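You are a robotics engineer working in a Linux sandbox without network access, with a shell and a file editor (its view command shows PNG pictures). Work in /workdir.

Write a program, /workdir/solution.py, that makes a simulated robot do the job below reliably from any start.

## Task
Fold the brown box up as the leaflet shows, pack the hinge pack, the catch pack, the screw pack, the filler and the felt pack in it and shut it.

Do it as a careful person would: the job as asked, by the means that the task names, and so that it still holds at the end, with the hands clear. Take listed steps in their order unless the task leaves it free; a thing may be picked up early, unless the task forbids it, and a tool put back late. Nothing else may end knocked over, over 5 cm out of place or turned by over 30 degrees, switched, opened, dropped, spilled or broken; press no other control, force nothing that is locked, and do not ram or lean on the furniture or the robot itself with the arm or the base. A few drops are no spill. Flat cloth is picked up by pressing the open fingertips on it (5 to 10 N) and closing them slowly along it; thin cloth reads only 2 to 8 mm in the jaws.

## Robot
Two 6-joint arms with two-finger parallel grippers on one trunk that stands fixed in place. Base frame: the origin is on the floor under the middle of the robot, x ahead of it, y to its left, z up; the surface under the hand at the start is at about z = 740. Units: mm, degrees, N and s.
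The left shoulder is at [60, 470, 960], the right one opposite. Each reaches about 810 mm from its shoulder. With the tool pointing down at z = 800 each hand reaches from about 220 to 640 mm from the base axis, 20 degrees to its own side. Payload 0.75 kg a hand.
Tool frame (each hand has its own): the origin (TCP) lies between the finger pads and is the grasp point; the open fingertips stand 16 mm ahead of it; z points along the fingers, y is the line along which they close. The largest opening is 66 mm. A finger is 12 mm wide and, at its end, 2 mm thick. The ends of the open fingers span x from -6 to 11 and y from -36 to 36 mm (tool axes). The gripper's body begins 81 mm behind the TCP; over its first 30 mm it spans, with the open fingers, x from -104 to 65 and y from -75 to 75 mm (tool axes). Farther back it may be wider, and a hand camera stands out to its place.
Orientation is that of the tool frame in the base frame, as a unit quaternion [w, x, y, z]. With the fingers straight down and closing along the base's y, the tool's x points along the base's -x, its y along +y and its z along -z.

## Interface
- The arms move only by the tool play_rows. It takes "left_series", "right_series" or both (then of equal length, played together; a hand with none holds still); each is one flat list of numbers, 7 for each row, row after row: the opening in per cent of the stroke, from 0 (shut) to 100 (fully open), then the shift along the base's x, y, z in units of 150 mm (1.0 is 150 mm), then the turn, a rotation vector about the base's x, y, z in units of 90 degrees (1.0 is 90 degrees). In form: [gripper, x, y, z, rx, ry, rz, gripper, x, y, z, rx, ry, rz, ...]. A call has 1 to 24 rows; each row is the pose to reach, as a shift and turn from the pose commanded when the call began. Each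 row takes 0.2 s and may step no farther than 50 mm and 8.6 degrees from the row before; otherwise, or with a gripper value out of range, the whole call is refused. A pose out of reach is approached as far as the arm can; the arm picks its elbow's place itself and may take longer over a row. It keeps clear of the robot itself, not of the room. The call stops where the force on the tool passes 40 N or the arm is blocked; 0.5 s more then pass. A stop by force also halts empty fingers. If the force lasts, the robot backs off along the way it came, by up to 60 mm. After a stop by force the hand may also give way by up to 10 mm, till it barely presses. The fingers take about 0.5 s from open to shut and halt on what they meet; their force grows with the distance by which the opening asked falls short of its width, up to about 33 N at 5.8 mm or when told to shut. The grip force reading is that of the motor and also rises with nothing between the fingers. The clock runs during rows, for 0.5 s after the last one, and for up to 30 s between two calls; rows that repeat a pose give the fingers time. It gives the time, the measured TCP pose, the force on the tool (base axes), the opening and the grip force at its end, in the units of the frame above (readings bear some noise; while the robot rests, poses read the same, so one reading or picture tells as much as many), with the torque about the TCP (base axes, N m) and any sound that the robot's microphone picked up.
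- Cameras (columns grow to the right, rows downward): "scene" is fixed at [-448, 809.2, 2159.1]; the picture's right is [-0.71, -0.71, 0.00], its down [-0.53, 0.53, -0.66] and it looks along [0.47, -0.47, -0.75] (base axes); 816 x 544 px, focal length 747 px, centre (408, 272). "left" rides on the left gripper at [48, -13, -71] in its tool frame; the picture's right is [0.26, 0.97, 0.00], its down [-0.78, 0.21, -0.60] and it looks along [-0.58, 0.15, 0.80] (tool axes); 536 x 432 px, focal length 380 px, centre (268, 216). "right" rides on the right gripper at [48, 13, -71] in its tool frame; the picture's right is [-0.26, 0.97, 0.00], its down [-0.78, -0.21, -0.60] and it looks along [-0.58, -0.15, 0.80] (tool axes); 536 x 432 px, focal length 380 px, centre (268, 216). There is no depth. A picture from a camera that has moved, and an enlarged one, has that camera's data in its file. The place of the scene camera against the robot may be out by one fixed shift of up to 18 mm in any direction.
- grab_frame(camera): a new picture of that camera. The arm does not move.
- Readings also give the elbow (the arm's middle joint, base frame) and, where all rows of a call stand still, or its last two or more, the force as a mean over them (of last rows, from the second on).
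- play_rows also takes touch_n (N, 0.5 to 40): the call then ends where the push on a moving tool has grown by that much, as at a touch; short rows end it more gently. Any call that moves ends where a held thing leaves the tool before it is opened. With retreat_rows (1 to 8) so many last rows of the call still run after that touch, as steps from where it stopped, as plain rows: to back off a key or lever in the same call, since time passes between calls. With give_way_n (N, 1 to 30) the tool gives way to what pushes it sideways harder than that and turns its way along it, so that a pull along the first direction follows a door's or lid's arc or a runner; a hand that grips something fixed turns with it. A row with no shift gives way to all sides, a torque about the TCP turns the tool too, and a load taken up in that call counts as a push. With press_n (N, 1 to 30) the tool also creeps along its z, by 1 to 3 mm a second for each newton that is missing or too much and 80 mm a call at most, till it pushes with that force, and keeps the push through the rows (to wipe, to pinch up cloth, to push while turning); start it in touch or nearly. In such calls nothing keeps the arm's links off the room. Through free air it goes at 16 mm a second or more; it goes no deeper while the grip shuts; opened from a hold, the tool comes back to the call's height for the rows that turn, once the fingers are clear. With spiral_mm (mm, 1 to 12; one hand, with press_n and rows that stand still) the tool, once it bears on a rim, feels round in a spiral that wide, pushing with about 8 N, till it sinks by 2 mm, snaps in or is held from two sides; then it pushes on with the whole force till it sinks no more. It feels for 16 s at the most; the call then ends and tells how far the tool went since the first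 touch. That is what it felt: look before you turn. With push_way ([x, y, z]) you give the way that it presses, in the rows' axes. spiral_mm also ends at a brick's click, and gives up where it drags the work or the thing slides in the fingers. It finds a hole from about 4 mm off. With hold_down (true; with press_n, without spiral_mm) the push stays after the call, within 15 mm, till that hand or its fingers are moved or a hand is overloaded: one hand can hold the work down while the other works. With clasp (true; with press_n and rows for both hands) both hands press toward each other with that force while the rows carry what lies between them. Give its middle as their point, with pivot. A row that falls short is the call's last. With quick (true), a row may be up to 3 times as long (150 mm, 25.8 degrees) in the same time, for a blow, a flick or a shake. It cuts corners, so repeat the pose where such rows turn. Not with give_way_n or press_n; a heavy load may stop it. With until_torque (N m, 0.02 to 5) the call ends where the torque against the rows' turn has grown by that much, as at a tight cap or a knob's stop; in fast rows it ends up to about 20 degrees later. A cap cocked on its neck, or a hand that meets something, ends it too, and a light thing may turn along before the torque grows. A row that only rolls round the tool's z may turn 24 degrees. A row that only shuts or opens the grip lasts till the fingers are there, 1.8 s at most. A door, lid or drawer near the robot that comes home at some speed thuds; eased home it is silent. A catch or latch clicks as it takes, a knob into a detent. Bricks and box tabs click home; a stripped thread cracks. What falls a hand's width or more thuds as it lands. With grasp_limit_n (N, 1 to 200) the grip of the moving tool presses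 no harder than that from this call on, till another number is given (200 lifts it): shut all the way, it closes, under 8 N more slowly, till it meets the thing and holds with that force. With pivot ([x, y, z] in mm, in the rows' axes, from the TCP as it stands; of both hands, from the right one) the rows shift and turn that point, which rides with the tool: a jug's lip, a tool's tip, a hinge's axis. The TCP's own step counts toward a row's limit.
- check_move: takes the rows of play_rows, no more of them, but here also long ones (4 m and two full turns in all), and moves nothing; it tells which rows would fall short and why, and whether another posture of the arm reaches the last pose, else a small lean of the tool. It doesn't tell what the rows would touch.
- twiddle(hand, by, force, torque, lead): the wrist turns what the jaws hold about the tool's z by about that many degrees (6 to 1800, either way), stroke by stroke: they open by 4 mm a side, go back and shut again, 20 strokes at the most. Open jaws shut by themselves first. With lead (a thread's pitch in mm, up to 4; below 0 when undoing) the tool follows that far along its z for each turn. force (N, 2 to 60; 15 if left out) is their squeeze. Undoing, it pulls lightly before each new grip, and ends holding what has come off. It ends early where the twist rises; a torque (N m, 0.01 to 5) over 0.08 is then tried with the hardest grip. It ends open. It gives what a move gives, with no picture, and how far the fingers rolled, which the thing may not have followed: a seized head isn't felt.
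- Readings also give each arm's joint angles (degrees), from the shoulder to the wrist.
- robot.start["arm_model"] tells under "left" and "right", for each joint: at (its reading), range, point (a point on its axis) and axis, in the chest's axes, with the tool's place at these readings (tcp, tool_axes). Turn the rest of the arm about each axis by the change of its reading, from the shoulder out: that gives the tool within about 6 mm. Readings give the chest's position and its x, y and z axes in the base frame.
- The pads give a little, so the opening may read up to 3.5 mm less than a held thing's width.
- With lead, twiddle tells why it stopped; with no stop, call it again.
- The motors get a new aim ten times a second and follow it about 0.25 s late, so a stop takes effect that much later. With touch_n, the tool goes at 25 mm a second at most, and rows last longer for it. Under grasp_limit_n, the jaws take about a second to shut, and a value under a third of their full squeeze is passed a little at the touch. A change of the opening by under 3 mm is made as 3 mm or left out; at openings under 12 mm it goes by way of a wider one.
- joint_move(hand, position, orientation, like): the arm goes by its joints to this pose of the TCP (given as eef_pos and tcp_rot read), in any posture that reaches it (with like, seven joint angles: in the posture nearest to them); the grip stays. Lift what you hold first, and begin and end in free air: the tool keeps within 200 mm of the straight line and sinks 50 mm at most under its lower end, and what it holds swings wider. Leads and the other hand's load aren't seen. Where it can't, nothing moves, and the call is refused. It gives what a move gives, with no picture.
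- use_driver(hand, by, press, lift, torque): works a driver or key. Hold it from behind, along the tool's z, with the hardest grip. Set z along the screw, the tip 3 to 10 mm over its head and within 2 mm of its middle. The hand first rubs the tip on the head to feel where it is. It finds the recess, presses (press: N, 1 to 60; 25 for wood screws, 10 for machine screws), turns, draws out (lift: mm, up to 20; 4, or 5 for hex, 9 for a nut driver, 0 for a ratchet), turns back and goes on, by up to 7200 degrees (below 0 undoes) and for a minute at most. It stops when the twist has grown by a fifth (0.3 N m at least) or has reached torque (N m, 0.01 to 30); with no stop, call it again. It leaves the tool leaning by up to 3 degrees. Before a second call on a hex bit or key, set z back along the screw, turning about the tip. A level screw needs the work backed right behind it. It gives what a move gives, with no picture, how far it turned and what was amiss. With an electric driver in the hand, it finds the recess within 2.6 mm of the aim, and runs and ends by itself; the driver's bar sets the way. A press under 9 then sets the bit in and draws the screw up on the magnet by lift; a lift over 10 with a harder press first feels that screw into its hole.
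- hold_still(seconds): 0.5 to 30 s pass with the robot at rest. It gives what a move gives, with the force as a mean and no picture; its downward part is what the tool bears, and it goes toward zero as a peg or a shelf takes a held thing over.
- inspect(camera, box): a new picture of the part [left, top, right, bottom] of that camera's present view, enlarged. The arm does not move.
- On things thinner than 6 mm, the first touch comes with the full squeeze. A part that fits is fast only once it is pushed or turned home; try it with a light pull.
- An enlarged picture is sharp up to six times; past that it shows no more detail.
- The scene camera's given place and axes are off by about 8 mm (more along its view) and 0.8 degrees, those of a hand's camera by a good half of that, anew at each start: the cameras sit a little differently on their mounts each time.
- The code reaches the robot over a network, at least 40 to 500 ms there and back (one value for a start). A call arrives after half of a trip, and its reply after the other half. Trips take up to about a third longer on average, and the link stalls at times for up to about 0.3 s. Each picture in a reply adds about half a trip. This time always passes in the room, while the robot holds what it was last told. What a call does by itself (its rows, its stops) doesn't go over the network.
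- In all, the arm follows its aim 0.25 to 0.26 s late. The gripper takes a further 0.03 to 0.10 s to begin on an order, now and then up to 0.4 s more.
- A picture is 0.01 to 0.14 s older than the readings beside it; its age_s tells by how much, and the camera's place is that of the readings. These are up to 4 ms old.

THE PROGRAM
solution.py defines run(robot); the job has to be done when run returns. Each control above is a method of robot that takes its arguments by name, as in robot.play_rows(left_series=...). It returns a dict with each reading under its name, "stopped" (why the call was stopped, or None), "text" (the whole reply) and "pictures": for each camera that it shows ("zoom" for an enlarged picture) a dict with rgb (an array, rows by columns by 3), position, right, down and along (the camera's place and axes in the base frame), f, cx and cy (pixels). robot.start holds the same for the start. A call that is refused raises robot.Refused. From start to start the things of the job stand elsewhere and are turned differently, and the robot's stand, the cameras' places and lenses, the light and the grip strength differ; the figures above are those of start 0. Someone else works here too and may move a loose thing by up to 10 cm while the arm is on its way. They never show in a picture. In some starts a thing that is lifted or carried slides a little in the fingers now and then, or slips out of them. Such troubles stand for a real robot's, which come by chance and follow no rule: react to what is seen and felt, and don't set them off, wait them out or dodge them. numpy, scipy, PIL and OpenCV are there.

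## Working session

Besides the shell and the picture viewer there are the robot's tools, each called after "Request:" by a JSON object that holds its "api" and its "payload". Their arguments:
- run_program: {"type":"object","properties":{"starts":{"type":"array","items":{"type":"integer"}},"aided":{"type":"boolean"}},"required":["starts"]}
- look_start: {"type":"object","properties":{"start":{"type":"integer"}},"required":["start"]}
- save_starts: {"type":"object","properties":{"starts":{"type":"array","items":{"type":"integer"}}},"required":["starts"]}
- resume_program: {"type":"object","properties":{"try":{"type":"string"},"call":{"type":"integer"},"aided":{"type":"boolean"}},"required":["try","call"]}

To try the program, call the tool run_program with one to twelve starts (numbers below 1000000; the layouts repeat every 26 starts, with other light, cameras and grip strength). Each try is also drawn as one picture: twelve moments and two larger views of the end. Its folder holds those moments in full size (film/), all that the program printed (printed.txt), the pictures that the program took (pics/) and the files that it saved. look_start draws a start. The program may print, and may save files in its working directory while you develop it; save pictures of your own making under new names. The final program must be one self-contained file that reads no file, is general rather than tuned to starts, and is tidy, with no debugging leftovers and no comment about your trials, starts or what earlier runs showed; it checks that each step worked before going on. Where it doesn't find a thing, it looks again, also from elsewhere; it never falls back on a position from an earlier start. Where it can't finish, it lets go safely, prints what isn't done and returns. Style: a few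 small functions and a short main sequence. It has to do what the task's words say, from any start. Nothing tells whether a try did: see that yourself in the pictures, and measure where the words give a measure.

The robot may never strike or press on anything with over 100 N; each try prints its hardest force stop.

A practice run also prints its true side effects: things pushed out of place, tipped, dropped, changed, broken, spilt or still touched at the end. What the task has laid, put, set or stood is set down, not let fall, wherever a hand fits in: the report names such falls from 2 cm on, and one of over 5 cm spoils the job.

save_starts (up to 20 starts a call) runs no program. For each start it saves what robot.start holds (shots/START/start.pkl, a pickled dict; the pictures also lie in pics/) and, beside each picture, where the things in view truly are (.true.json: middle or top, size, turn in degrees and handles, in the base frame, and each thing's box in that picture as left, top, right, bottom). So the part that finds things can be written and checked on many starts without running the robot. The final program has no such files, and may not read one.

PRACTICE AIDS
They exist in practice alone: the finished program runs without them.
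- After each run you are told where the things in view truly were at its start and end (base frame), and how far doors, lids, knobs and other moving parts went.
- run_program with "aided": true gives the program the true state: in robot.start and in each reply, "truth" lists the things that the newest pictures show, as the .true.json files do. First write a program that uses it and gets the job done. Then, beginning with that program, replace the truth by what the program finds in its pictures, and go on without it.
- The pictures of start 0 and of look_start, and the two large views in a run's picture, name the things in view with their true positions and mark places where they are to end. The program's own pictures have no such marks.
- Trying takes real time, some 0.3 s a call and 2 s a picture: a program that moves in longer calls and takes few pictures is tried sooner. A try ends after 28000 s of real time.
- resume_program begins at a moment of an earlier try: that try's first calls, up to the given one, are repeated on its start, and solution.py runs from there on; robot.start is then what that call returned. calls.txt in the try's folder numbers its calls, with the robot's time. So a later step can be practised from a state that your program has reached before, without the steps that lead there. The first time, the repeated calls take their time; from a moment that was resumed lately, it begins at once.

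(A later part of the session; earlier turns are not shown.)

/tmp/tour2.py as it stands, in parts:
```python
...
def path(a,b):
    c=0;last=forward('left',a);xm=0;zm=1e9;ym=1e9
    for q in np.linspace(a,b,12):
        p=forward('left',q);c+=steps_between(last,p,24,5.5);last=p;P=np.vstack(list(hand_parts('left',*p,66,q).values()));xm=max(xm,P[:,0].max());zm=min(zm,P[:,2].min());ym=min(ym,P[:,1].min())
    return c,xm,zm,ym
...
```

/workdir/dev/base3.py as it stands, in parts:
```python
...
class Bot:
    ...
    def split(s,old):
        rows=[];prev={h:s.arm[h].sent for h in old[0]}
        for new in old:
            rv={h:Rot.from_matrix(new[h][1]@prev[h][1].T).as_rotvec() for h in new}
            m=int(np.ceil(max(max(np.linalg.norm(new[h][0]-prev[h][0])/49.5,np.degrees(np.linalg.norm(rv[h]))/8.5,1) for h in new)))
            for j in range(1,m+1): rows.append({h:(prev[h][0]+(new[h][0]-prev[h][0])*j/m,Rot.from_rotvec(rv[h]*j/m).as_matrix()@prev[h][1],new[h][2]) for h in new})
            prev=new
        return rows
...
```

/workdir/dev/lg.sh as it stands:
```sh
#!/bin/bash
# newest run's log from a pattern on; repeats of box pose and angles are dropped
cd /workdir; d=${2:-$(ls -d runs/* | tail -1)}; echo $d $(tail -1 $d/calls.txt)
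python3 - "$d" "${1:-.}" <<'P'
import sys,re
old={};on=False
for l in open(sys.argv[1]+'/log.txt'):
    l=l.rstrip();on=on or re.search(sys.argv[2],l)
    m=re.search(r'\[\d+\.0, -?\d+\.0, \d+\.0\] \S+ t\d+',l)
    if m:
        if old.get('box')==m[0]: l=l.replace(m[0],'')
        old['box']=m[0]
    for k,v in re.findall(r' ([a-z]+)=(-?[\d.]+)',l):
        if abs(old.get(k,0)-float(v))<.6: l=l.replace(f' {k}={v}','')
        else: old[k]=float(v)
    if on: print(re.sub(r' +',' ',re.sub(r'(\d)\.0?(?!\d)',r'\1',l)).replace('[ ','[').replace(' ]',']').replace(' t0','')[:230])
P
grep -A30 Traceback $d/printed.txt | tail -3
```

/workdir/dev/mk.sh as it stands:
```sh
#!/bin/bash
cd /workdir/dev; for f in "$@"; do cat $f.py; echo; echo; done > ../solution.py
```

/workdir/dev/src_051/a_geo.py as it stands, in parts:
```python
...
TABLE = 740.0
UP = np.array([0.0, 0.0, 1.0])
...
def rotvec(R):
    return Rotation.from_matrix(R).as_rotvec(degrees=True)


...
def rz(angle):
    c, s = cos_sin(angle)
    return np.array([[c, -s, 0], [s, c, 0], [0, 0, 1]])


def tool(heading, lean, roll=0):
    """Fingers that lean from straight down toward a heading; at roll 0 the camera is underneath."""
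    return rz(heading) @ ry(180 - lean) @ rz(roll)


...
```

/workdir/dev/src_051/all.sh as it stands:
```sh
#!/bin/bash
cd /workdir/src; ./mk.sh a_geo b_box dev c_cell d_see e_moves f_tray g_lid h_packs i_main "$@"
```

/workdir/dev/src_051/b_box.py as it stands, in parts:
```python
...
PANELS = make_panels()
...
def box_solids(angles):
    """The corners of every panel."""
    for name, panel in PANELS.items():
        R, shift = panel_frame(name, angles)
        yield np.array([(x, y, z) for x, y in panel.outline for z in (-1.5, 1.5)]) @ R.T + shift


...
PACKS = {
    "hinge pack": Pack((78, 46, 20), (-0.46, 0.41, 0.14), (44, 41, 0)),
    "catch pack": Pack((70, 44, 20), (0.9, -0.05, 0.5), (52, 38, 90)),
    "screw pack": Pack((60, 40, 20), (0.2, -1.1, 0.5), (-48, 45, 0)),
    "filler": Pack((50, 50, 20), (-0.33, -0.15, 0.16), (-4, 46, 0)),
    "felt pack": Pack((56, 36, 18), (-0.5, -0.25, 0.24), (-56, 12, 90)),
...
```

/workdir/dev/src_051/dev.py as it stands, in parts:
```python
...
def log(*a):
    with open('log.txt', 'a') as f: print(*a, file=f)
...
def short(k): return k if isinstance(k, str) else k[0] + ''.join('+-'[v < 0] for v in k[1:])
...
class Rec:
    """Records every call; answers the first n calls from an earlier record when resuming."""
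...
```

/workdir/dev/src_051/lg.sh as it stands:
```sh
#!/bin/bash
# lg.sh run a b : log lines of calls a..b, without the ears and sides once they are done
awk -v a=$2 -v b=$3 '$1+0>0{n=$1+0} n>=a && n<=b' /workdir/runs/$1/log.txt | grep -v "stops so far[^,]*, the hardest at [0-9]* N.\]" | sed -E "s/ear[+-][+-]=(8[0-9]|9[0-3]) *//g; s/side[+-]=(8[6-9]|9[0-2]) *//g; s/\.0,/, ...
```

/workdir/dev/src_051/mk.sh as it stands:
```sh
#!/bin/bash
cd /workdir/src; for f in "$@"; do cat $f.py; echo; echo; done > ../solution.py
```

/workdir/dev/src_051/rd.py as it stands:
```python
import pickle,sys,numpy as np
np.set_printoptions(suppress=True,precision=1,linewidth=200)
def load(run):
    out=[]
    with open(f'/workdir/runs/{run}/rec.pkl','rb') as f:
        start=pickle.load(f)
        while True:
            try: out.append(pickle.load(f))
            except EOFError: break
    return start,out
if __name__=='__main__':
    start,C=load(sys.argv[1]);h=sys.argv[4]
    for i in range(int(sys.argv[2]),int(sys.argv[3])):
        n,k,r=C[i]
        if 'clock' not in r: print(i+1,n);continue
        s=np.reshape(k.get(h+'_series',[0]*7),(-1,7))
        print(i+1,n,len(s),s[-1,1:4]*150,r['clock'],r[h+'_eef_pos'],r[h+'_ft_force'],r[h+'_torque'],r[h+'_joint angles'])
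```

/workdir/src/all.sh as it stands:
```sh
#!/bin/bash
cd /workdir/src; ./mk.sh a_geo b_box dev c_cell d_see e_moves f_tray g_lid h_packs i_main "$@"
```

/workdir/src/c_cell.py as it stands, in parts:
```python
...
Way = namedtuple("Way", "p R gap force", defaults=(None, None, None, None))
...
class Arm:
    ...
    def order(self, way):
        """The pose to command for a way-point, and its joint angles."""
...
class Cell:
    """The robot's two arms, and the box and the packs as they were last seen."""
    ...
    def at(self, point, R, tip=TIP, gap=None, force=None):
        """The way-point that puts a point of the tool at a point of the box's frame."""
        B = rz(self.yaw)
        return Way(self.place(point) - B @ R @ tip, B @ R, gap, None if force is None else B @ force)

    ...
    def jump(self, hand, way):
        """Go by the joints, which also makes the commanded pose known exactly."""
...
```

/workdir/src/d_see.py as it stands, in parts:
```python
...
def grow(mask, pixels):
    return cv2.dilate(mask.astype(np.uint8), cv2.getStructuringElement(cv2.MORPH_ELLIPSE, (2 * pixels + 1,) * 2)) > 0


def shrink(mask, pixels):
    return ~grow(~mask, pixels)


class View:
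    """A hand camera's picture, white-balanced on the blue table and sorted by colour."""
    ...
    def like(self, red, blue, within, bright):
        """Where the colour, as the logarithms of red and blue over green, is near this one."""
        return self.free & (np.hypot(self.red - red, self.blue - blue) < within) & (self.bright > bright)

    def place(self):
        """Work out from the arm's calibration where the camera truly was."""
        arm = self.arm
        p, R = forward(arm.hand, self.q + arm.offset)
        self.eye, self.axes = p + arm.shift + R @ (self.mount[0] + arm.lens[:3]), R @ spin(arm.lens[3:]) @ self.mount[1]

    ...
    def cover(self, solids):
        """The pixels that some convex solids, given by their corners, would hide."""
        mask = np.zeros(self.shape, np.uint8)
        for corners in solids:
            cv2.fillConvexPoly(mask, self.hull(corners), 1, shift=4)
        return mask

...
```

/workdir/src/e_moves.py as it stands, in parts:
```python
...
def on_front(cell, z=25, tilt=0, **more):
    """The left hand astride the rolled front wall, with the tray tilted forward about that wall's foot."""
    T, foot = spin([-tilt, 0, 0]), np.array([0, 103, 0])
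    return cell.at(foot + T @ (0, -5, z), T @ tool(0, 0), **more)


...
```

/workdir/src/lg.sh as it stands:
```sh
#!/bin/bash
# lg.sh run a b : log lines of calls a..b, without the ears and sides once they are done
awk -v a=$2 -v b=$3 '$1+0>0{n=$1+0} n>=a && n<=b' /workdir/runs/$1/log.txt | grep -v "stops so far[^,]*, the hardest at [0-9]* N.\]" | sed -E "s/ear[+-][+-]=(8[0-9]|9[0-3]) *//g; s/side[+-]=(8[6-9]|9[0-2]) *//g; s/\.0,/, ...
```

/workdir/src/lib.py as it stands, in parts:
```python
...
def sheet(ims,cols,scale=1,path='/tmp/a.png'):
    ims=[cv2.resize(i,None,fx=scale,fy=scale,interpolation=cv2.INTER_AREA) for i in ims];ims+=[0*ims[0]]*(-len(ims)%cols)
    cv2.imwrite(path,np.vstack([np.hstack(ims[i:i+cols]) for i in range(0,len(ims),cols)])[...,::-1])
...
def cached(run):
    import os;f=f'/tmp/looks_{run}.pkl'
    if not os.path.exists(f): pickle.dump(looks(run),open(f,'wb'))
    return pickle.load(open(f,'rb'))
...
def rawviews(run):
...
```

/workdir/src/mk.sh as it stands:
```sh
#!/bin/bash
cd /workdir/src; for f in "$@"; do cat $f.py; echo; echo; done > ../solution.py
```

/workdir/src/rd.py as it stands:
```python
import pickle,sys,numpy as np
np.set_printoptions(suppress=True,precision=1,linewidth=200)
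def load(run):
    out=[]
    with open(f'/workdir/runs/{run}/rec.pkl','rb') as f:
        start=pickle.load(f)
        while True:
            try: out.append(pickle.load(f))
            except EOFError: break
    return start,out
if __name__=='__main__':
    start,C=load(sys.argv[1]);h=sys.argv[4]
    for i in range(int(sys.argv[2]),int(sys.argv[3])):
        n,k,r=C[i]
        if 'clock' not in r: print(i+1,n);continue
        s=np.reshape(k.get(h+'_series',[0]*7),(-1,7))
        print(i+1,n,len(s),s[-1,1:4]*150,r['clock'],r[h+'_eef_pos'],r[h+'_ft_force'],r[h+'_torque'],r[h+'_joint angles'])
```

```bash
cd /workdir/runs; for d in 05[1-3]_start*; do echo "$d: $(grep -A1 "heard: click" $d/log.txt | sed -E 's/ +/ /g; s/tip.*F/F/; s/\].*//' | tr '\n' ' ' | cut -c1-120)"; done; grep -h "heard" */log.txt | sed -E 's/ODD [0-9.]+//' | sort | uniq -c
```

```text
051_start0: ODD 921.6 ['heard: click, click' 451 pressed r F [ 1. 0. 34. -- heard heard: click, click 464 LOOK 946 0.04 [409. 0.2 
051_start1: ODD 759.6 ['heard: click, click', 'stops so far: 1, the hardest at 40 N', 'stopped in row 14 (right hand): the force on 
051_start12: ODD 790.1 ['heard: click, click' 367 pressed r F [-0. 0. 28. -- heard heard: click, click 380 LOOK 816 0.03 [413.2 -3.  
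051_start14: 
051_start2: 
051_start4: ODD 699.1 ['heard: click, click' 349 closed l F [-1. 2. 6. -- heard heard: click, click 369 LOOK 738 0.03 [407. -4.5 
051_start7: ODD 747.8 ['heard: click, click' 353 pressed r F [-0. -1. 32. -- heard heard: click, click 366 LOOK 772 0.03 [413.2 -10.
051_start9: 
052_start9: ODD 895.0 ['heard: click, click' 424 pressed 24 r F [-0. -0. 22. -- heard heard: click, click 439 LOOK 922 0.01 [406.2 -
053_start0: ODD 1070.7 ['heard: click, click' 541 pressed 28 r F [-0. -2. 22. 
053_start10: ODD 746.5 ['heard: click, click' 407 pressed 32 r F [-2. -3. 23. 
053_start11: 
053_start13: ODD 831.5 ['heard: click, click' 412 pressed 24 r F [ 0. 0. 19. 
053_start14: ODD 835.3 ['heard: click, click' 426 pressed 24 r F [-2. -3. 24. 
053_start2: ODD 821.6 ['heard: click, click' 435 pressed 32 r F [-1. -2. 25. 
053_start3: ODD 947.8 ['heard: click, click' 540 pressed 24 r F [-0. 1. 22. 
053_start5: ODD 768.9 ['heard: click, click' 387 pressed 24 r F [-1. -2. 20. 
053_start6: ODD 712.3 ['heard: click, click' 417 pressed 24 r F [-0. 1. 24. 
053_start8: 
      1  ['heard: click, click', 'stops so far: 1, the hardest at 40 N', 'stopped in row 14 (right hand): the force on the tool passed its limit at 40 N (the readings are from after the stop); the commanded pose is now the measured one']
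     15  ['heard: click, click']
      1  ['heard: thud']
      2 ['heard: click, click']
      1 heard 
      6 heard heard: click, click
      1 heard: click, click
```

```bash
cd /workdir/src; cat > t8.py <<'E'
def run(robot):
    robot = Rec(robot)
    cell = Cell(robot); cell.centre = np.array([408, -5, TABLE])
    cell.jump('left', on_front(cell, 130)); cell.jump('right', cell.at((-84, -20, 160), tool(22, 45, -90)))
    import copy
    def ok(x, y, ff, R, left):
        kw = {}
        for hand, ways in (('left', [on_front(cell, 130 if not left else 8, force=-4*UP), on_front(cell, 8, force=-4*UP) if left else Way(np.array([430, 300, 950.]), tool(0, 0), 0, 0*UP)]), ('right', [cell.at((x, -20, 120), R, force=0*UP), cell.at((x, y, 58), R, force=-ff*UP)])):
            arm = copy.deepcopy(cell.arms[hand]); rows = []
            for w in ways:
                p, Q, _ = arm.order(w); rows += [0, *(p - arm.sent[0]) / 150, *rotvec(Q @ arm.sent[1].T) / 90]
            kw[hand + '_series'] = [float(v) for v in rows]
        t = robot.check_move(**kw)['text']
        return t
    log(ok(-74, 97, 24, tool(22, 45, -90), True)); log(ok(-74, 97, 44, tool(22, 45, -90), True))
    for left in (True, False):
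      for heading, lean, roll in ((22, 45, -90), (22, 38, -90), (35, 45, -90), (35, 38, -90), (50, 42, -90), (35, 45, -110), (50, 45, -120)):
        out = []
        for xc in (400, 408, 416):
            cell.centre = np.array([xc, -5, TABLE])
            out.append(''.join('x' if 'meet' in t or 'short by' in t else '.' for t in (ok(-74, 97, ff, tool(heading, lean, roll), left) for ff in (20, 28, 36, 44))))
        log(left, heading, lean, roll, out)
E
./all.sh t8
```

```text
(no output)
```

Request:
{"api": "run_program", "payload": {"starts": [1], "aided": true}}

```text
start 1: the program ran to its end; ended at 24 s after 172 calls; force stops 0; side effects: none; picture: runs/054_start1/film.png
truly, at the start (base frame, mm): brown box middle [407.0, 13.0, 741.0], turned 170.0 degrees; hinge pack middle [354.0, 287.0, 750.0], turned 129.0 degrees; brown box inside top [407.0, 12.0, 743.0], turned 170.0 degrees; catch pack middle [364.0, -473.0, 750.0], turned -135.0 degrees; screw pack middle [477.0, 304.0, 750.0], turned -156.0 degrees; filler middle [455.0, -459.0, 750.0], turned 169.0 degrees; felt pack middle [325.0, -393.0, 749.0], turned 177.0 degrees; brown box lid middle [361.0, -234.0, 741.0], turned to 0.0 degrees (shut 90.0, open 0.0); brown box right side middle [281.0, 37.0, 741.0], turned to 0.0 degrees (shut 90.0, open 0.0); brown box right lid wing middle [245.0, -216.0, 741.0], turned to 0.0 degrees (shut 90.0, open 0.0); brown box right front ear middle [304.0, 162.0, 741.0], turned to -0.0 degrees (shut 90.0, open 0.0); brown box back wall middle [384.0, -113.0, 741.0], turned to -0.0 degrees (shut 90.0, open 0.0); brown box lid flap middle [340.0, -350.0, 741.0], turned to 0.0 degrees (shut 90.0, open 0.0); brown box left lid wing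 middle [477.0, -259.0, 741.0], turned to 0.0 degrees (shut 90.0, open 0.0); brown box right back ear middle [258.0, -89.0, 741.0], turned to 0.0 degrees (shut 90.0, open 0.0); brown box front wall middle [430.0, 139.0, 741.0], turned to -0.0 degrees (shut 90.0, open 0.0)
truly, at the end (base frame, mm): brown box middle [407.0, 13.0, 741.0], turned 170.0 degrees; hinge pack middle [354.0, 287.0, 750.0], turned 129.0 degrees; brown box inside top [407.0, 12.0, 743.0], turned 170.0 degrees; catch pack middle [364.0, -473.0, 750.0], turned -135.0 degrees; screw pack middle [477.0, 304.0, 750.0], turned -156.0 degrees; filler middle [455.0, -459.0, 750.0], turned 169.0 degrees; felt pack middle [325.0, -393.0, 749.0], turned 177.0 degrees; brown box front wall middle [430.0, 139.0, 741.0], turned to -0.0 degrees (shut 90.0, open 0.0); brown box wall top middle [436.0, 169.0, 741.0], turned to -0.0 degrees (shut 90.0, open 0.0); brown box right side middle [281.0, 37.0, 741.0], turned to 0.0 degrees (shut 90.0, open 0.0); brown box inner wall middle [441.0, 198.0, 741.0], turned to -0.0 degrees (shut 90.0, open 0.0); brown box right back ear middle [258.0, -89.0, 741.0], turned to 0.0 degrees (shut 90.0, open 0.0); brown box right front ear middle [304.0, 162.0, 741.0], turned to -0.0 degrees (shut 90.0, open 0.0); brown box left front ear middle [556.0, 115.0, 741.0], turned to -0.0 degrees (shut 90.0, open 0.0); brown box back wall middle [384.0, -113.0, 741.0], turned to -0.0 degrees (shut 90.0, open 0.0); brown box left side middle [533.0, -10.0, 741.0], turned to 0.0 degrees (shut 90.0, open 0.0)
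truly, parts that move: brown box lid turns from 90 (shut) to 0 (open) degrees: 0 at the start, 0 to 0 on the way, 0 at the end; brown box right side turns from 90 (shut) to 0 (open) degrees: 0 at the start, 0 to 0 on the way, 0 at the end; brown box right lid wing turns from 90 (shut) to 0 (open) degrees: 0 at the start, 0 to 0 on the way, 0 at the end; brown box right front ear turns from 90 (shut) to 0 (open) degrees: -0 at the start, -0 to -0 on the way, -0 at the end; brown box back wall turns from 90 (shut) to 0 (open) degrees: -0 at the start, -0 to -0 on the way, -0 at the end; brown box lid flap turns from 90 (shut) to 0 (open) degrees: 0 at the start, 0 to 0 on the way, 0 at the end; brown box left lid wing turns from 90 (shut) to 0 (open) degrees: 0 at the start, 0 to 0 on the way, 0 at the end; brown box right back ear turns from 90 (shut) to 0 (open) degrees: 0 at the start, 0 to 0 on the way, 0 at the end
```

```bash
cd /workdir/src; cut -c1-500 ../runs/054_start1/log.txt; ./all.sh
```

```text
every row is in reach
every row is in reach
True 22 45 -90 ['..xx', '....', '....']
True 22 38 -90 ['....', '....', '....']
True 35 45 -90 ['..xx', '..xx', '....']
True 35 38 -90 ['...x', '....', '....']
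True 50 42 -90 ['..xx', '...x', '....']
True 35 45 -110 ['xxxx', 'xxxx', 'xxxx']
True 50 45 -120 ['xxxx', 'xxxx', 'xxxx']
False 22 45 -90 ['...x', '....', '....']
False 22 38 -90 ['....', '....', '....']
False 35 45 -90 ['..xx', '..xx', '....']
False 35 38 -90 ['...x', '....', '....']
False 50 42 -90 ['..xx', '...x', '....']
False 35 45 -110 ['xxxx', 'xxxx', 'xxxx']
False 50 45 -120 ['xxxx', 'xxxx', 'xxxx']
```

```bash
cd /workdir/src; cat > /tmp/v.py <<'E'
import sys,re; sys.path.insert(0,'/workdir/src')
exec(open('/workdir/src/lib.py').read())
ims=[]
for n in (8,0,2,3,5,6,10,13,14):
    run=f'053_start{n}'
    cell,V=rawviews(run)
    L=[l for l in open(f'/workdir/runs/{run}/log.txt') if ' LOOK ' in l and 'ear--=8' in l.split('|')[0]]
    l=L[1]; i=int(l.split()[0]); head=l.split('|')[0]
    x,y,yaw=map(float,re.search(r'\[\s*(\S+)\s+(\S+)\s*\]\s+(\S+)',head).groups())
    A={short(k):k for k in PANELS}; ang={A[k]:float(a) for k,a in re.findall(r'([a-z+-]+)=(-?\d+)',head)}
    ang['ear',-1,1]=88
    cell.centre,cell.yaw=np.array([x,y,740]),yaw
    for j,h,r,p,T in V:
        if i-2<=j<=i:
            v=View(cell.arms[h],r,p); cov=v.cover([cell.place(c.T[:,0])*0+c@rz(yaw).T+cell.centre for c in box_solids(ang)])>0
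            ins=shrink(cov,3)&v.free&(v.bright>50); out=~grow(cov,6)&v.card
            q=lambda a,m: np.percentile(a[m],(2,50,98)).round(2) if m.sum()>50 else None
            print(n,h[0],'in',q(v.red,ins),q(v.blue,ins),q(v.bright,ins).round(),'out',out.sum(),q(v.red,out),q(v.blue,out),q(v.bright,out))
            if h=='right': ims.append(p['rgb'])
sheet(ims,5,.5)
E
python3 /tmp/v.py
```

```text
8 l in [0.1 0.1 0.2] [-0.3 -0.3 -0.2] [ 69. 154. 165.] out 616 [0.  0.1 0.1] [-0.4 -0.3 -0.2] [ 85.6 118.5 163.8]
8 r in [0.1 0.1 0.2] [-0.4 -0.3 -0.2] [ 75. 174. 186.] out 1771 [0.  0.1 0.1] [-0.4 -0.2 -0.2] [ 85.4 130.  164.8]
0 l in [0.1 0.2 0.2] [-0.4 -0.3 -0.2] [ 62. 158. 175.] out 972 [0.  0.1 0.2] [-0.4 -0.3 -0.2] [ 76.8 135.1 147.7]
0 r in [0.1 0.2 0.2] [-0.3 -0.3 -0.2] [ 77. 176. 188.] out 834 [0.  0.1 0.2] [-0.4 -0.3 -0.2] [ 88.3 111.7 166.5]
2 l in [0.1 0.2 0.2] [-0.4 -0.3 -0.2] [ 65. 162. 174.] out 1206 [0.1 0.2 0.2] [-0.4 -0.3 -0.2] [ 87.4 150.3 241.1]
2 r in [0.2 0.2 0.2] [-0.4 -0.3 -0.2] [ 69. 158. 169.] out 230 [0.1 0.1 0.2] [-0.4 -0.3 -0.2] [ 67.3 101.  140.2]
3 l in [0.1 0.2 0.2] [-0.3 -0.3 -0.2] [ 62. 140. 150.] out 687 [0.  0.1 0.1] [-0.4 -0.3 -0.2] [ 64.6 104.2 156.6]
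3 r in [0.1 0.2 0.2] [-0.4 -0.3 -0.2] [ 70. 158. 166.] out 1690 [0.  0.1 0.1] [-0.4 -0.3 -0.2] [ 81.6 132.7 154.3]
5 l in [0.1 0.2 0.2] [-0.4 -0.3 -0.2] [ 71. 182. 195.] out 424 [0.  0.1 0.1] [-0.4 -0.3 -0.2] [ 98.6 142.6 263.6]
5 r in [0.1 0.2 0.2] [-0.4 -0.3 -0.3] [ 82. 187. 198.] out 1803 [0.1 0.2 0.2] [-0.4 -0.3 -0.2] [ 93.1 177.7 184.6]
6 l in [0.1 0.2 0.2] [-0.3 -0.3 -0.2] [ 65. 159. 168.] out 1710 [0.  0.2 0.2] [-0.4 -0.3 -0.2] [ 68.6 121.1 151.4]
6 r in [0.1 0.2 0.2] [-0.4 -0.3 -0.2] [ 75. 169. 177.] out 1937 [0.  0.1 0.1] [-0.3 -0.3 -0.2] [ 88.4 145.8 174.1]
10 l in [0.2 0.2 0.2] [-0.3 -0.3 -0.2] [ 65. 147. 159.] out 659 [0.1 0.2 0.2] [-0.3 -0.3 -0.2] [ 76.5 134.  135.4]
10 r in [0.2 0.2 0.2] [-0.3 -0.3 -0.2] [ 74. 164. 172.] out 222 [0.1 0.1 0.2] [-0.4 -0.3 -0.2] [ 72.5 104.9 144.3]
13 l in [0.1 0.1 0.2] [-0.3 -0.3 -0.2] [ 70. 166. 180.] out 743 [0.  0.1 0.1] [-0.4 -0.4 -0.2] [ 76.9 125.6 163.4]
13 r in [0.1 0.2 0.2] [-0.4 -0.3 -0.2] [ 74. 170. 179.] out 447 [0.  0.1 0.1] [-0.4 -0.2 -0.2] [ 85.4 105.  180.8]
14 l in [0.2 0.2 0.2] [-0.3 -0.3 -0.2] [ 62. 149. 160.] out 691 [0.  0.2 0.2] [-0.4 -0.3 -0.2] [ 65.4  93.5 152.5]
14 r in [0.2 0.2 0.2] [-0.4 -0.3 -0.2] [ 67. 143. 152.] out 1253 [0.  0.1 0.2] [-0.3 -0.3 -0.2] [ 81.8 132.5 167.8]
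```

View /tmp/a.png

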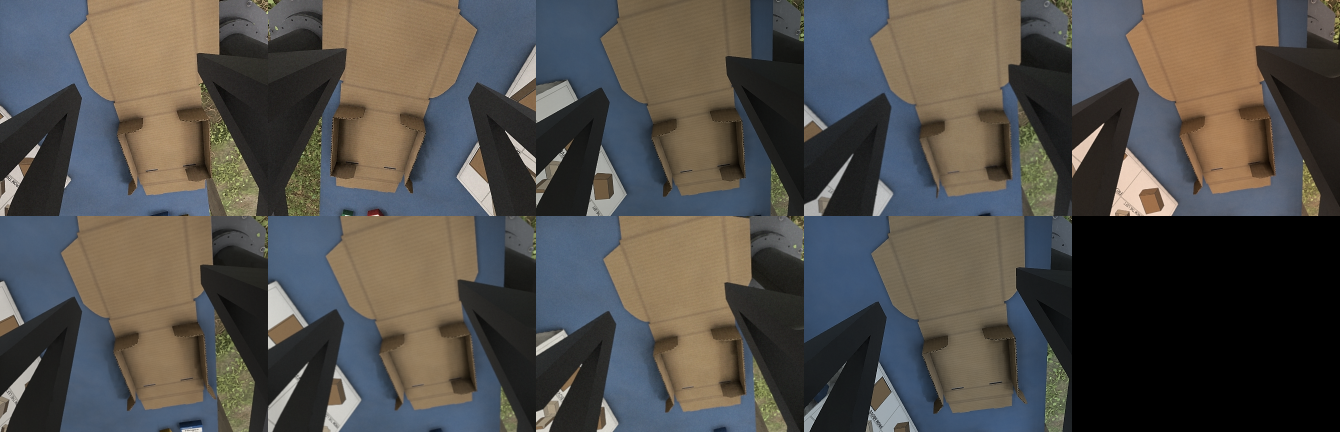

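```bash
cd /workdir/src; ls /tmp/looks_* 2>/dev/null; cat > /tmp/c.py <<'E'
import sys; sys.path.insert(0,'/workdir/src')
exec(open('/workdir/src/lib.py').read())
cached(sys.argv[1])
E
(cd /tmp; for n in 8 0 2 3 5 6 10 13 14; do echo 053_start$n; done | xargs -P2 -I{} python3 /tmp/c.py {} > /tmp/c.log 2>&1 &) 
cp -r /workdir/src /workdir/dev/src_053
cat > /tmp/e.py <<'E'
import sys; sys.path.insert(0,'/workdir/src')
exec(open('/workdir/src/lib.py').read())
for n in (0,2,3,6,10,13,14):
    run=f'053_start{n}'
    cell,V=rawviews(run)
    import re
    lines=open(f'/workdir/runs/{run}/log.txt').read().split('\n')
    first=next(k for k,l in enumerate(lines) if 'STEP pack' in l)
    Ls=[l for l in lines[:first] if ' LOOK ' in l][-1:]+[l for l in lines[first:] if ' LOOK ' in l][:5]
    out=[]
    for l in Ls:
        i=int(l.split()[0]); x,y,yaw=map(float,re.search(r'\[\s*(\S+)\s+(\S+)\s*\]\s+(\S+)',l).groups())
        cell.centre,cell.yaw=np.array([x,y,740]),yaw
        tray=np.array([cell.place(c) for c in product((-90,90),(-90,90),(3,23))])
        vs=[View(cell.arms[h],r,p) for j,h,r,p,T in V if i-2<=j<=i]
        out.append([sum((v.like(0,-0.05,0.17,60)&(v.cover([tray])>0)).sum() for v in vs)]+[sum((v.like(*PACKS[k].colour,35)&(v.cover([tray])>0)).sum() for v in vs) for k in PACKS])
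    out=np.array(out); D=np.diff(out,axis=0)
    print(n,'white',out[0,0],D[:,0],'own',np.diag(D[:,1:]))
E
python3 /tmp/e.py
```

```text
/tmp/looks_049_start0.pkl
/tmp/looks_049_start1.pkl
/tmp/looks_049_start12.pkl
/tmp/looks_049_start14.pkl
/tmp/looks_049_start2.pkl
/tmp/looks_049_start4.pkl
/tmp/looks_049_start7.pkl
/tmp/looks_049_start9.pkl
/tmp/looks_051_start0.pkl
/tmp/looks_051_start1.pkl
/tmp/looks_051_start12.pkl
/tmp/looks_051_start4.pkl
/tmp/looks_051_start7.pkl
0 white 0 [   0 2164 1262 1114 1344] own [  0   0   0   0 257]
2 white 0 [2028 1122 1102 1240 1065] own [ 454 1762 1426  234  598]
3 white 0 [2073 1193 1137 1434 1157] own [ 341 1559 1352  192  452]
6 white 0 [2121 1215 1132 1537 1126] own [ 425 1643 1431  222  548]
10 white 0 [2180 1204 1080 1518 1206] own [ 396 1635 1322  202  479]
13 white 0 [2109 1178 1136 1439 1083] own [ 294 1591 1222  202  464]
14 white 0 [2042 1183 1041 1416 1113] own [ 587 1646 1400  221  651]
```

```bash
cd /workdir/runs; grep -h -E "TROUBLE" 05[13]_start*/log.txt | grep -v "felt pack not to\|does not lie" | cut -d' ' -f3- | cut -c1-170 | sed -E 's/[0-9]+/N/g' | sort | uniq -c; a=$(grep -n "STEP pack" 053_start0/log.txt | head -1 | cut -d: -f1); sed -n "$a,$((a+12))p" 053_start0/log.txt | sed -E 's/ +/ /g' | cut -c1-220
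```

```text
      1 fold the ('side', N) stopped in row N (left hand): the force on the tool passed its limit at N N (the readings are from after the stop); the commanded pose is now the me
      1 fold the ('wing', -N) stopped in row N (right hand): the force on the tool passed its limit at N N (the readings are from after the stop); the commanded pose is now the 
      1 fold the far side the right hand cannot reach [N. -N. N.]
      1 fold the flap stopped in row N (left hand): the force on the tool passed its limit at N N (the readings are from after the stop); the commanded pose is now the measured 
      1 move the box stopped in row N (left hand): the force on the tool passed its limit at N N (the readings are from after the stop); the commanded pose is now the measured 
      2 move the box stopped in row N (right hand): the force on the tool passed its limit at N N (the readings are from after the stop); the commanded pose is now the measured 
      4 move the box the front wall is not between the fingers
      7 move the box the left hand cannot reach [N.  N. N.]
      1 move the catch pack aside stopped in row N (right hand): the held thing left the tool; the commanded pose is now the measured one
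      1 move the felt pack aside the felt pack is not between the fingers
      1 move the filler aside the filler is not between the fingers
      1 move the hinge pack aside the hinge pack is not between the fingers
      1 pack the filler the filler is not between the fingers
      1 pack the hinge pack stopped in row N (left hand): the held thing left the tool; the commanded pose is now the measured one
      2 roll the front wall a hand could not get where it was sent
      1 roll the front wall stopped in row N (left hand): the force on the tool passed its limit at N N (the readings are from after the stop); the commanded pose is now the mea
      5 roll the front wall stopped in row N (left hand): the held thing left the tool; the commanded pose is now the measured one
      1 roll the front wall stopped in row N (right hand): the force on the tool passed its limit at N N (the readings are from after the stop); the commanded pose is now the m
      2 roll the front wall stopped in row N (right hand): the held thing left the tool; the commanded pose is now the measured one
      1 roll the front wall the rolled wall is not between the fingers
749 STEP pack the hinge pack
752 pack hinge pack [ 409.9 -466.2 146.9] [407.0, 461.0, 750.0] 33.0 0
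757 carry hinge pack r tip [ 22. -468.6 5.2] err [-1.4 -0.1 -1.8] F [-0. -0. 12.] op 45.6 16.2 
ODD 1500.1 ['stopped in row 5 (left hand): the held thing left the tool; the commanded pose is now the measured one']
758 TROUBLE pack the hinge pack stopped in row 5 (left hand): the held thing left the tool; the commanded pose is now the measured one
767 LOOK 1511 0.06 [386.2 2.5] -0.0 front=90 top=90 inner=90 flap=62 side+=92 wing+=100 ear++=88 ear+-=88 side-=90 wing-=98 ear-+=88 ear--=88 | true [384.0, -7.0] 0.0 t0 flap=60 wing-=99 wing+=97 lid=-1 top=84 front=90 i
767 STEP pack the hinge pack
770 pack hinge pack [ 409.5 -466.8 147.5] [407.0, 462.0, 750.0] 32.0 0
775 carry hinge pack r tip [ 20.7 -468.6 6.1] err [-2.5 0.7 -0.9] F [-0. 0. 1.] op 45.6 16.3 
776 carry hinge pack r tip [ 24.6 -469.3 74. ] err [1.4 0. 1. ] F [-0. -0. -3.] op 45.6 15.9 
777 carry hinge pack r tip [ 42.1 -39.5 73.9] err [-1.9 1.5 0.9] F [-4. -5. -2.] op 45.6 16.0 
778 carry hinge pack r tip [ 43. -39.2 36. ] err [-1. 1.8 3. ] F [-1. 1. 0.] op 45.6 16.2 
779 carry hinge pack r tip [ 42.2 -40.9 9. ] err [-1.8 0.1 0.5] F [-1. -1. 3.] op 45.6 16.0 
```

```bash
cd /workdir/runs; for n in 13 14; do a=$(grep -n "TROUBLE move the box" 053_start$n/log.txt | head -1 | cut -d: -f1); sed -n "$((a-7)),$((a+2))p" 053_start$n/log.txt | sed -E 's/ +/ /g' | cut -c1-150; done;  a=$(grep -n "TROUBLE fold the far" 053_start3/log.txt | head -1 | cut -d: -f1); sed -n "$((a-9)),$((a+2))p" 053_start3/log.txt | sed -E 's/ +/ /g' | cut -c1-150; grep LOOK 053_start3/log.txt | head -6 | cut -c1-120
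```

```text
126 bear l tip [ 3.2 60.8 7. ] err [2.7 5.9 0.8] F [7. 4. 9.] op 0.0 22.4 [438.0, 79.0] 164.0 t0 
126 bear r tip [ -3.7 -225.3 5.4] err [-3.7 -0.6 -0.5] F [-1. 3. 9.] op 0.0 22.8 [438.0, 79.0] 164.0 t0 
127 slid l tip [-0. 58.7 7.1] err [-0.5 3.7 1. ] F [ 5. 4. 12.] op 0.0 22.7 [428.0, 54.0] 168.0 t0 
127 slid r tip [ -4.1 -226.2 5.5] err [-4.1 -1.5 -0.3] F [-3. 5. 8.] op 0.0 22.6 [428.0, 54.0] 168.0 t0 
128 bear l tip [-1.2 57. 6.9] err [-1.7 2.1 0.8] F [6. 2. 8.] op 0.0 22.8 [427.0, 53.0] 169.0 t0 
128 bear r tip [ -2.8 -227.5 5.3] err [-2.8 -2.8 -0.6] F [-3. 4. 9.] op 0.0 22.1 [427.0, 53.0] 169.0 t0 
ODD 257.9 ['stopped in row 4 (right hand): the force on the tool passed its limit at 40 N (the readings are from after the stop); the commanded pose i
129 TROUBLE move the box stopped in row 4 (right hand): the force on the tool passed its limit at 40 N (the readings are from after the stop); the com
138 LOOK 271 0.04 [426.6 37.8] -9.2 | true [426.0, 40.0] 171.0 t0 
138 STEP move the box
131 bear l tip [ 0.5 56. 7.7] err [0.1 1.1 1.5] F [2. 2. 6.] op 0.0 24.5 [421.0, 88.0] 163.0 t0 
131 bear r tip [ -3.3 -225.3 5.6] err [-3.3 -0.6 -0.2] F [-2. 4. 6.] op 0.0 22.8 [421.0, 88.0] 163.0 t0 
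132 slid l tip [ 1.1 59.7 7.7] err [0.7 4.8 1.5] F [2. 4. 8.] op 0.0 24.7 [420.0, 63.0] 166.0 t0 
132 slid r tip [ -3.2 -224.8 5.4] err [-3.2 -0.1 -0.4] F [-2. 3. 7.] op 0.0 22.2 [420.0, 63.0] 166.0 t0 
133 bear l tip [ 1. 58.5 7.3] err [0.5 3.6 1.1] F [ 4. 4. 12.] op 0.0 24.8 [420.0, 62.0] 167.0 t0 
133 bear r tip [ -2.1 -225.9 5.5] err [-2.1 -1.2 -0.3] F [-2. 4. 6.] op 0.0 22.4 [420.0, 62.0] 167.0 t0 
ODD 264.3 ['stopped in row 4 (right hand): the force on the tool passed its limit at 40 N (the readings are from after the stop); the commanded pose i
134 TROUBLE move the box stopped in row 4 (right hand): the force on the tool passed its limit at 40 N (the readings are from after the stop); the com
143 LOOK 276 0.04 [419.1 52. ] -12.7 | true [420.0, 52.0] 167.0 t0 
143 STEP move the box
217 slid l tip [-0.4 54.6 6.7] err [-0.9 -0.3 0.5] F [-6. 5. 10.] op 0.0 17.2 [412.0, -7.0] -175.0 t0 
217 slid r tip [ 2.1 -226.7 6. ] err [ 2.1 -2. 0.2] F [ 9. -0. 10.] op 0.0 17.2 [412.0, -7.0] -175.0 t0 
218 bear l tip [-0.2 54.6 6.6] err [-0.7 -0.4 0.4] F [-8. 6. 13.] op 0.0 18.2 [412.0, -7.0] -175.0 t0 
218 bear r tip [ -1.4 -226.4 5.7] err [-1.4 -1.7 -0.1] F [ 5. -2. 7.] op 0.0 16.9 [412.0, -7.0] -175.0 t0 
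219 bear l tip [-0.2 54.5 6.7] err [-0.6 -0.4 0.5] F [-8. 3. 10.] op 0.0 16.9 [412.0, -7.0] -175.0 t0 
219 bear r tip [ -1.8 -226.2 5.5] err [-1.8 -1.5 -0.4] F [ 6. -3. 13.] op 0.0 16.8 [412.0, -7.0] -175.0 t0 
225 LOOK 377 0.04 [413. -4.5] 5.5 | true [412.0, -7.0] -175.0 t0 
225 STEP fold the far side
230 hold l tip [ -7.6 -18.3 3. ] err [-2.6 1.7 0. ] F [-2. 7. 26.] op 0.0 17.1 [413.0, -8.0] -175.0 t0 
230 TROUBLE fold the far side the right hand cannot reach [550. -45. 792.]
238 LOOK 397 0.05 [412. 0.] 5.5 | true [411.0, -2.0] -175.0 t0 
238 STEP move the box
126 LOOK 230 0.03 [444.5   7. ] 17.3  | true [443.0, 4.0] -163.0 t0 
149 LOOK 264 0.04 [421.5  -1.5] 11.1  | true [421.0, -4.0] -170.0 t0 
167 LOOK 291 0.04 [418.5  -2.2] 9.3  | true [418.0, -5.0] -171.0 t0 
189 LOOK 323 0.04 [416.  -2.] 8.0  | true [415.0, -4.0] -173.0 t0 
206 LOOK 349 0.04 [414.  -1.] 7.0  | true [413.0, -4.0] -173.0 t0 
225 LOOK 377 0.04 [413.   -4.5] 5.5  | true [412.0, -7.0] -175.0 t0 
```

```bash
cd /workdir/src; ./lg.sh 053_start3 149 166 130 | cut -d' ' -f1-3,8- | head -24; python3 rd.py 053_start13 126 129 right | cut -c1-170;  python3 rd.py 053_start14 132 134 right | cut -c1-170; grep -c "STEP move the box" ../runs/053_start*/log.txt | tr '\n' ' ' | sed 's/..\/runs\/053_//g; s/\/log.txt//g'
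```

```text
149 LOOK 264 | true [421, -4] -170.0 
149 STEP move
152 slid l err [-0.6 -0.2 0.4] F [-1. 0. 11.] op 0.0 17.2 [421, -4] -170.0 
152 slid r err [1.5 -2.5 0.5] F [8. 1. 3.] op 0.0 17.5 [421, -4] -170.0 
153 bear l err [-0.5 -0.2 0.3] F [-2. 3. 13.] op 0.0 17.6 [421, -4] -170.0 
153 bear r err [0.1 -2.5 0.3] F [8. -0. 5.] op 0.0 17.9 [421, -4] -170.0 
154 slid l err [-0.4 0.5 0.3] F [-3. 4. 12.] op 0.0 17.5 [420, -4] -170.0 
154 slid r err [1.5 -3.2 0.4] F [8. -0. 5.] op 0.0 17.1 [420, -4] -170.0 
155 bear l err [-0.3 0.4 0.2] F [-4. 4. 12.] op 0.0 17.1 [420, -4] -170.0 
155 bear r err [0.6 -3. 0.3] F [8. -0. 7.] op 0.0 17.0 [420, -4] -170.0 
156 slid l err [-0. 0.7 0.3] F [-3. 6. 15.] op 0.0 17.4 [419, -5] -170.0 
156 slid r err [1.9 -2.7 0.1] F [8. 0. 7.] op 0.0 18.0 [419, -5] -170.0 
157 bear l err [-0. 0.7 0.2] F [-3. 5. 14.] op 0.0 17.1 [419, -5] -170.0 
157 bear r err [0. -2.6 0.1] F [6. -1. 9.] op 0.0 17.4 [419, -5] -170.0 
158 slid l err [0.1 0.8 0.3] F [-2. 3. 12.] op 0.0 17.6 [419, -5] -171.0 
158 slid r err [1.2 -2.8 0.1] F [9. -0. 10.] op 0.0 17.1 [419, -5] -171.0 
159 bear l err [0.1 0.8 0.3] F [-2. 4. 12.] op 0.0 16.6 [419, -5] -171.0 
159 bear r err [0.4 -2.7 -0.2] F [8. -1. 10.] op 0.0 16.9 [419, -5] -171.0 
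160 slid l err [0.2 0.9 0.3] F [-4. 6. 12.] op 0.0 17.5 [418, -6] -171.0 
160 slid r err [0.4 -2. -0. ] F [8. 0. 9.] op 0.0 16.8 [418, -6] -171.0 
161 bear l err [0.2 0.9 0.2] F [-4. 7. 12.] op 0.0 17.4 [418, -6] -171.0 
161 bear r err [-0.4 -1.9 -0.4] F [7. -0. 9.] op 0.0 17.6 [418, -6] -171.0 
127 play_rows 4 [ 10.5 -31.9  -0.3] 254.8 [387.2, -185.1, 762.1] [-2.4, 5.1, 8.3] [0.1, -0.03, -0.07] [32.4, 29.8, 0.0, 117.3, 57.3, 22.8, -98.8]
128 play_rows 2 [ 1.  -0.9 -0.9] 256.1 [388.2, -186.6, 761.9] [-2.4, 4.2, 8.7] [0.0, -0.03, -0.03] [32.2, 29.8, 0.0, 117.3, 57.2, 22.9, -99.3]
129 play_rows 4 [  9.9 -28.8 -13.2] 257.9 [397.3, -202.9, 762.0] [-1.1, -2.5, 6.7] [-0.04, 0.1, 0.03] [28.4, 30.3, 0.0, 116.3, 56.0, 26.9, -104.2]
133 play_rows 2 [ 0.3 -1.4 -1.8] 262.8 [372.6, -173.5, 760.6] [-0.9, 4.0, 6.5] [0.07, 0.12, 0.01] [34.6, 29.8, 0.0, 117.6, 57.3, 23.2, -97.0]
134 play_rows 4 [ 10.6 -36.9 -14.5] 264.3 [376.4, -183.7, 761.0] [-1.0, -0.4, -0.1] [0.02, 0.05, 0.06] [32.3, 29.9, 0.0, 117.4, 57.1, 25.9, -100.3]
start0:9 start10:9 start11:0 start13:10 start14:11 start2:9 start3:15 start5:11 start6:9 start8:4 
```

```bash
cd /workdir/runs; cat > /tmp/s.py <<'E'
import re,glob,sys,numpy as np
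for f in sorted(sum((glob.glob(f'/workdir/runs/{r}_start*/log.txt') for r in sys.argv[1:]),[])):
    L=open(f).read().split('\n'); prev=None; kind=None; out=[]; ff=None
    for l in L:
        if ' STEP ' in l: kind='slide?' if 'move the box' in l else None
        if ' slid ' in l: kind='slide'; ff=l.split(' op ')[1].split()[1]
        if ' LOOK ' in l:
            x,y,yaw=map(float,re.search(r'\[\s*(\S+)\s+(\S+)\s*\]\s+(\S+)',l).groups())
            if kind=='slide' and prev: out.append(f'({prev[0]:.0f},{prev[1]:.0f},{prev[2]:.0f})>({x:.0f},{y:.0f},{yaw:.0f})')
            prev=x,y,yaw; kind=None
    print(f.split('/')[3],ff,' '.join(out[:6]))
E
python3 /tmp/s.py 053
```

```text
053_start0 25.7 (435,36,-22)>(412,-4,-4) (412,-4,-4)>(408,-6,-1) (407,-13,-4)>(414,-6,-1) (422,-5,0)>(410,-4,-1) (414,-7,-1)>(408,-6,1)
053_start10 24.6 (442,-15,-16)>(424,-8,-5) (424,-8,-5)>(414,-8,-2) (414,-8,-2)>(410,-6,-1) (409,-11,-2)>(414,-4,0) (418,-3,-0)>(409,-4,-0)
053_start11 None 
053_start13 22.2 (451,100,-22)>(427,38,-9) (427,38,-9)>(414,-1,-2) (414,-1,-2)>(409,-6,-0) (406,-13,-4)>(413,-4,-1) (414,-3,-1)>(408,-4,0)
053_start14 22.5 (422,118,-22)>(419,52,-13) (419,52,-13)>(416,3,-4) (416,3,-4)>(411,-5,-1) (416,-8,-2)>(413,-8,-1) (413,-8,-1)>(412,-6,-1) (413,-5,-1)>(412,-5,-1)
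053_start2 25.7 (469,33,-25)>(426,-3,-7) (426,-3,-7)>(414,-7,-2) (414,-7,-2)>(408,-6,-1) (407,-10,-3)>(412,-4,0) (416,-3,0)>(408,-3,-0)
053_start3 17.2 (444,7,17)>(422,-2,11) (422,-2,11)>(418,-2,9) (418,-2,9)>(416,-2,8) (416,-2,8)>(414,-1,7) (414,-1,7)>(413,-4,6) (412,0,6)>(410,-2,4)
053_start5 18.2 (408,95,-3)>(413,8,-1) (413,8,-1)>(408,-3,-0) (408,-8,-2)>(412,-5,-0) (414,-4,-0)>(409,-6,0)
053_start6 17.1 (420,-55,-9)>(412,-15,-3) (412,-21,-4)>(414,-8,-1) (417,-10,-0)>(412,-6,0) (414,-7,-1)>(413,-5,-0) (414,-5,-0)>(410,-2,0)
053_start8 16.1 (463,34,-20)>(432,3,-7) (432,3,-7)>(419,-4,-2) (419,-4,-2)>(409,-6,-0) (416,-9,-2)>(412,-8,-1)
```

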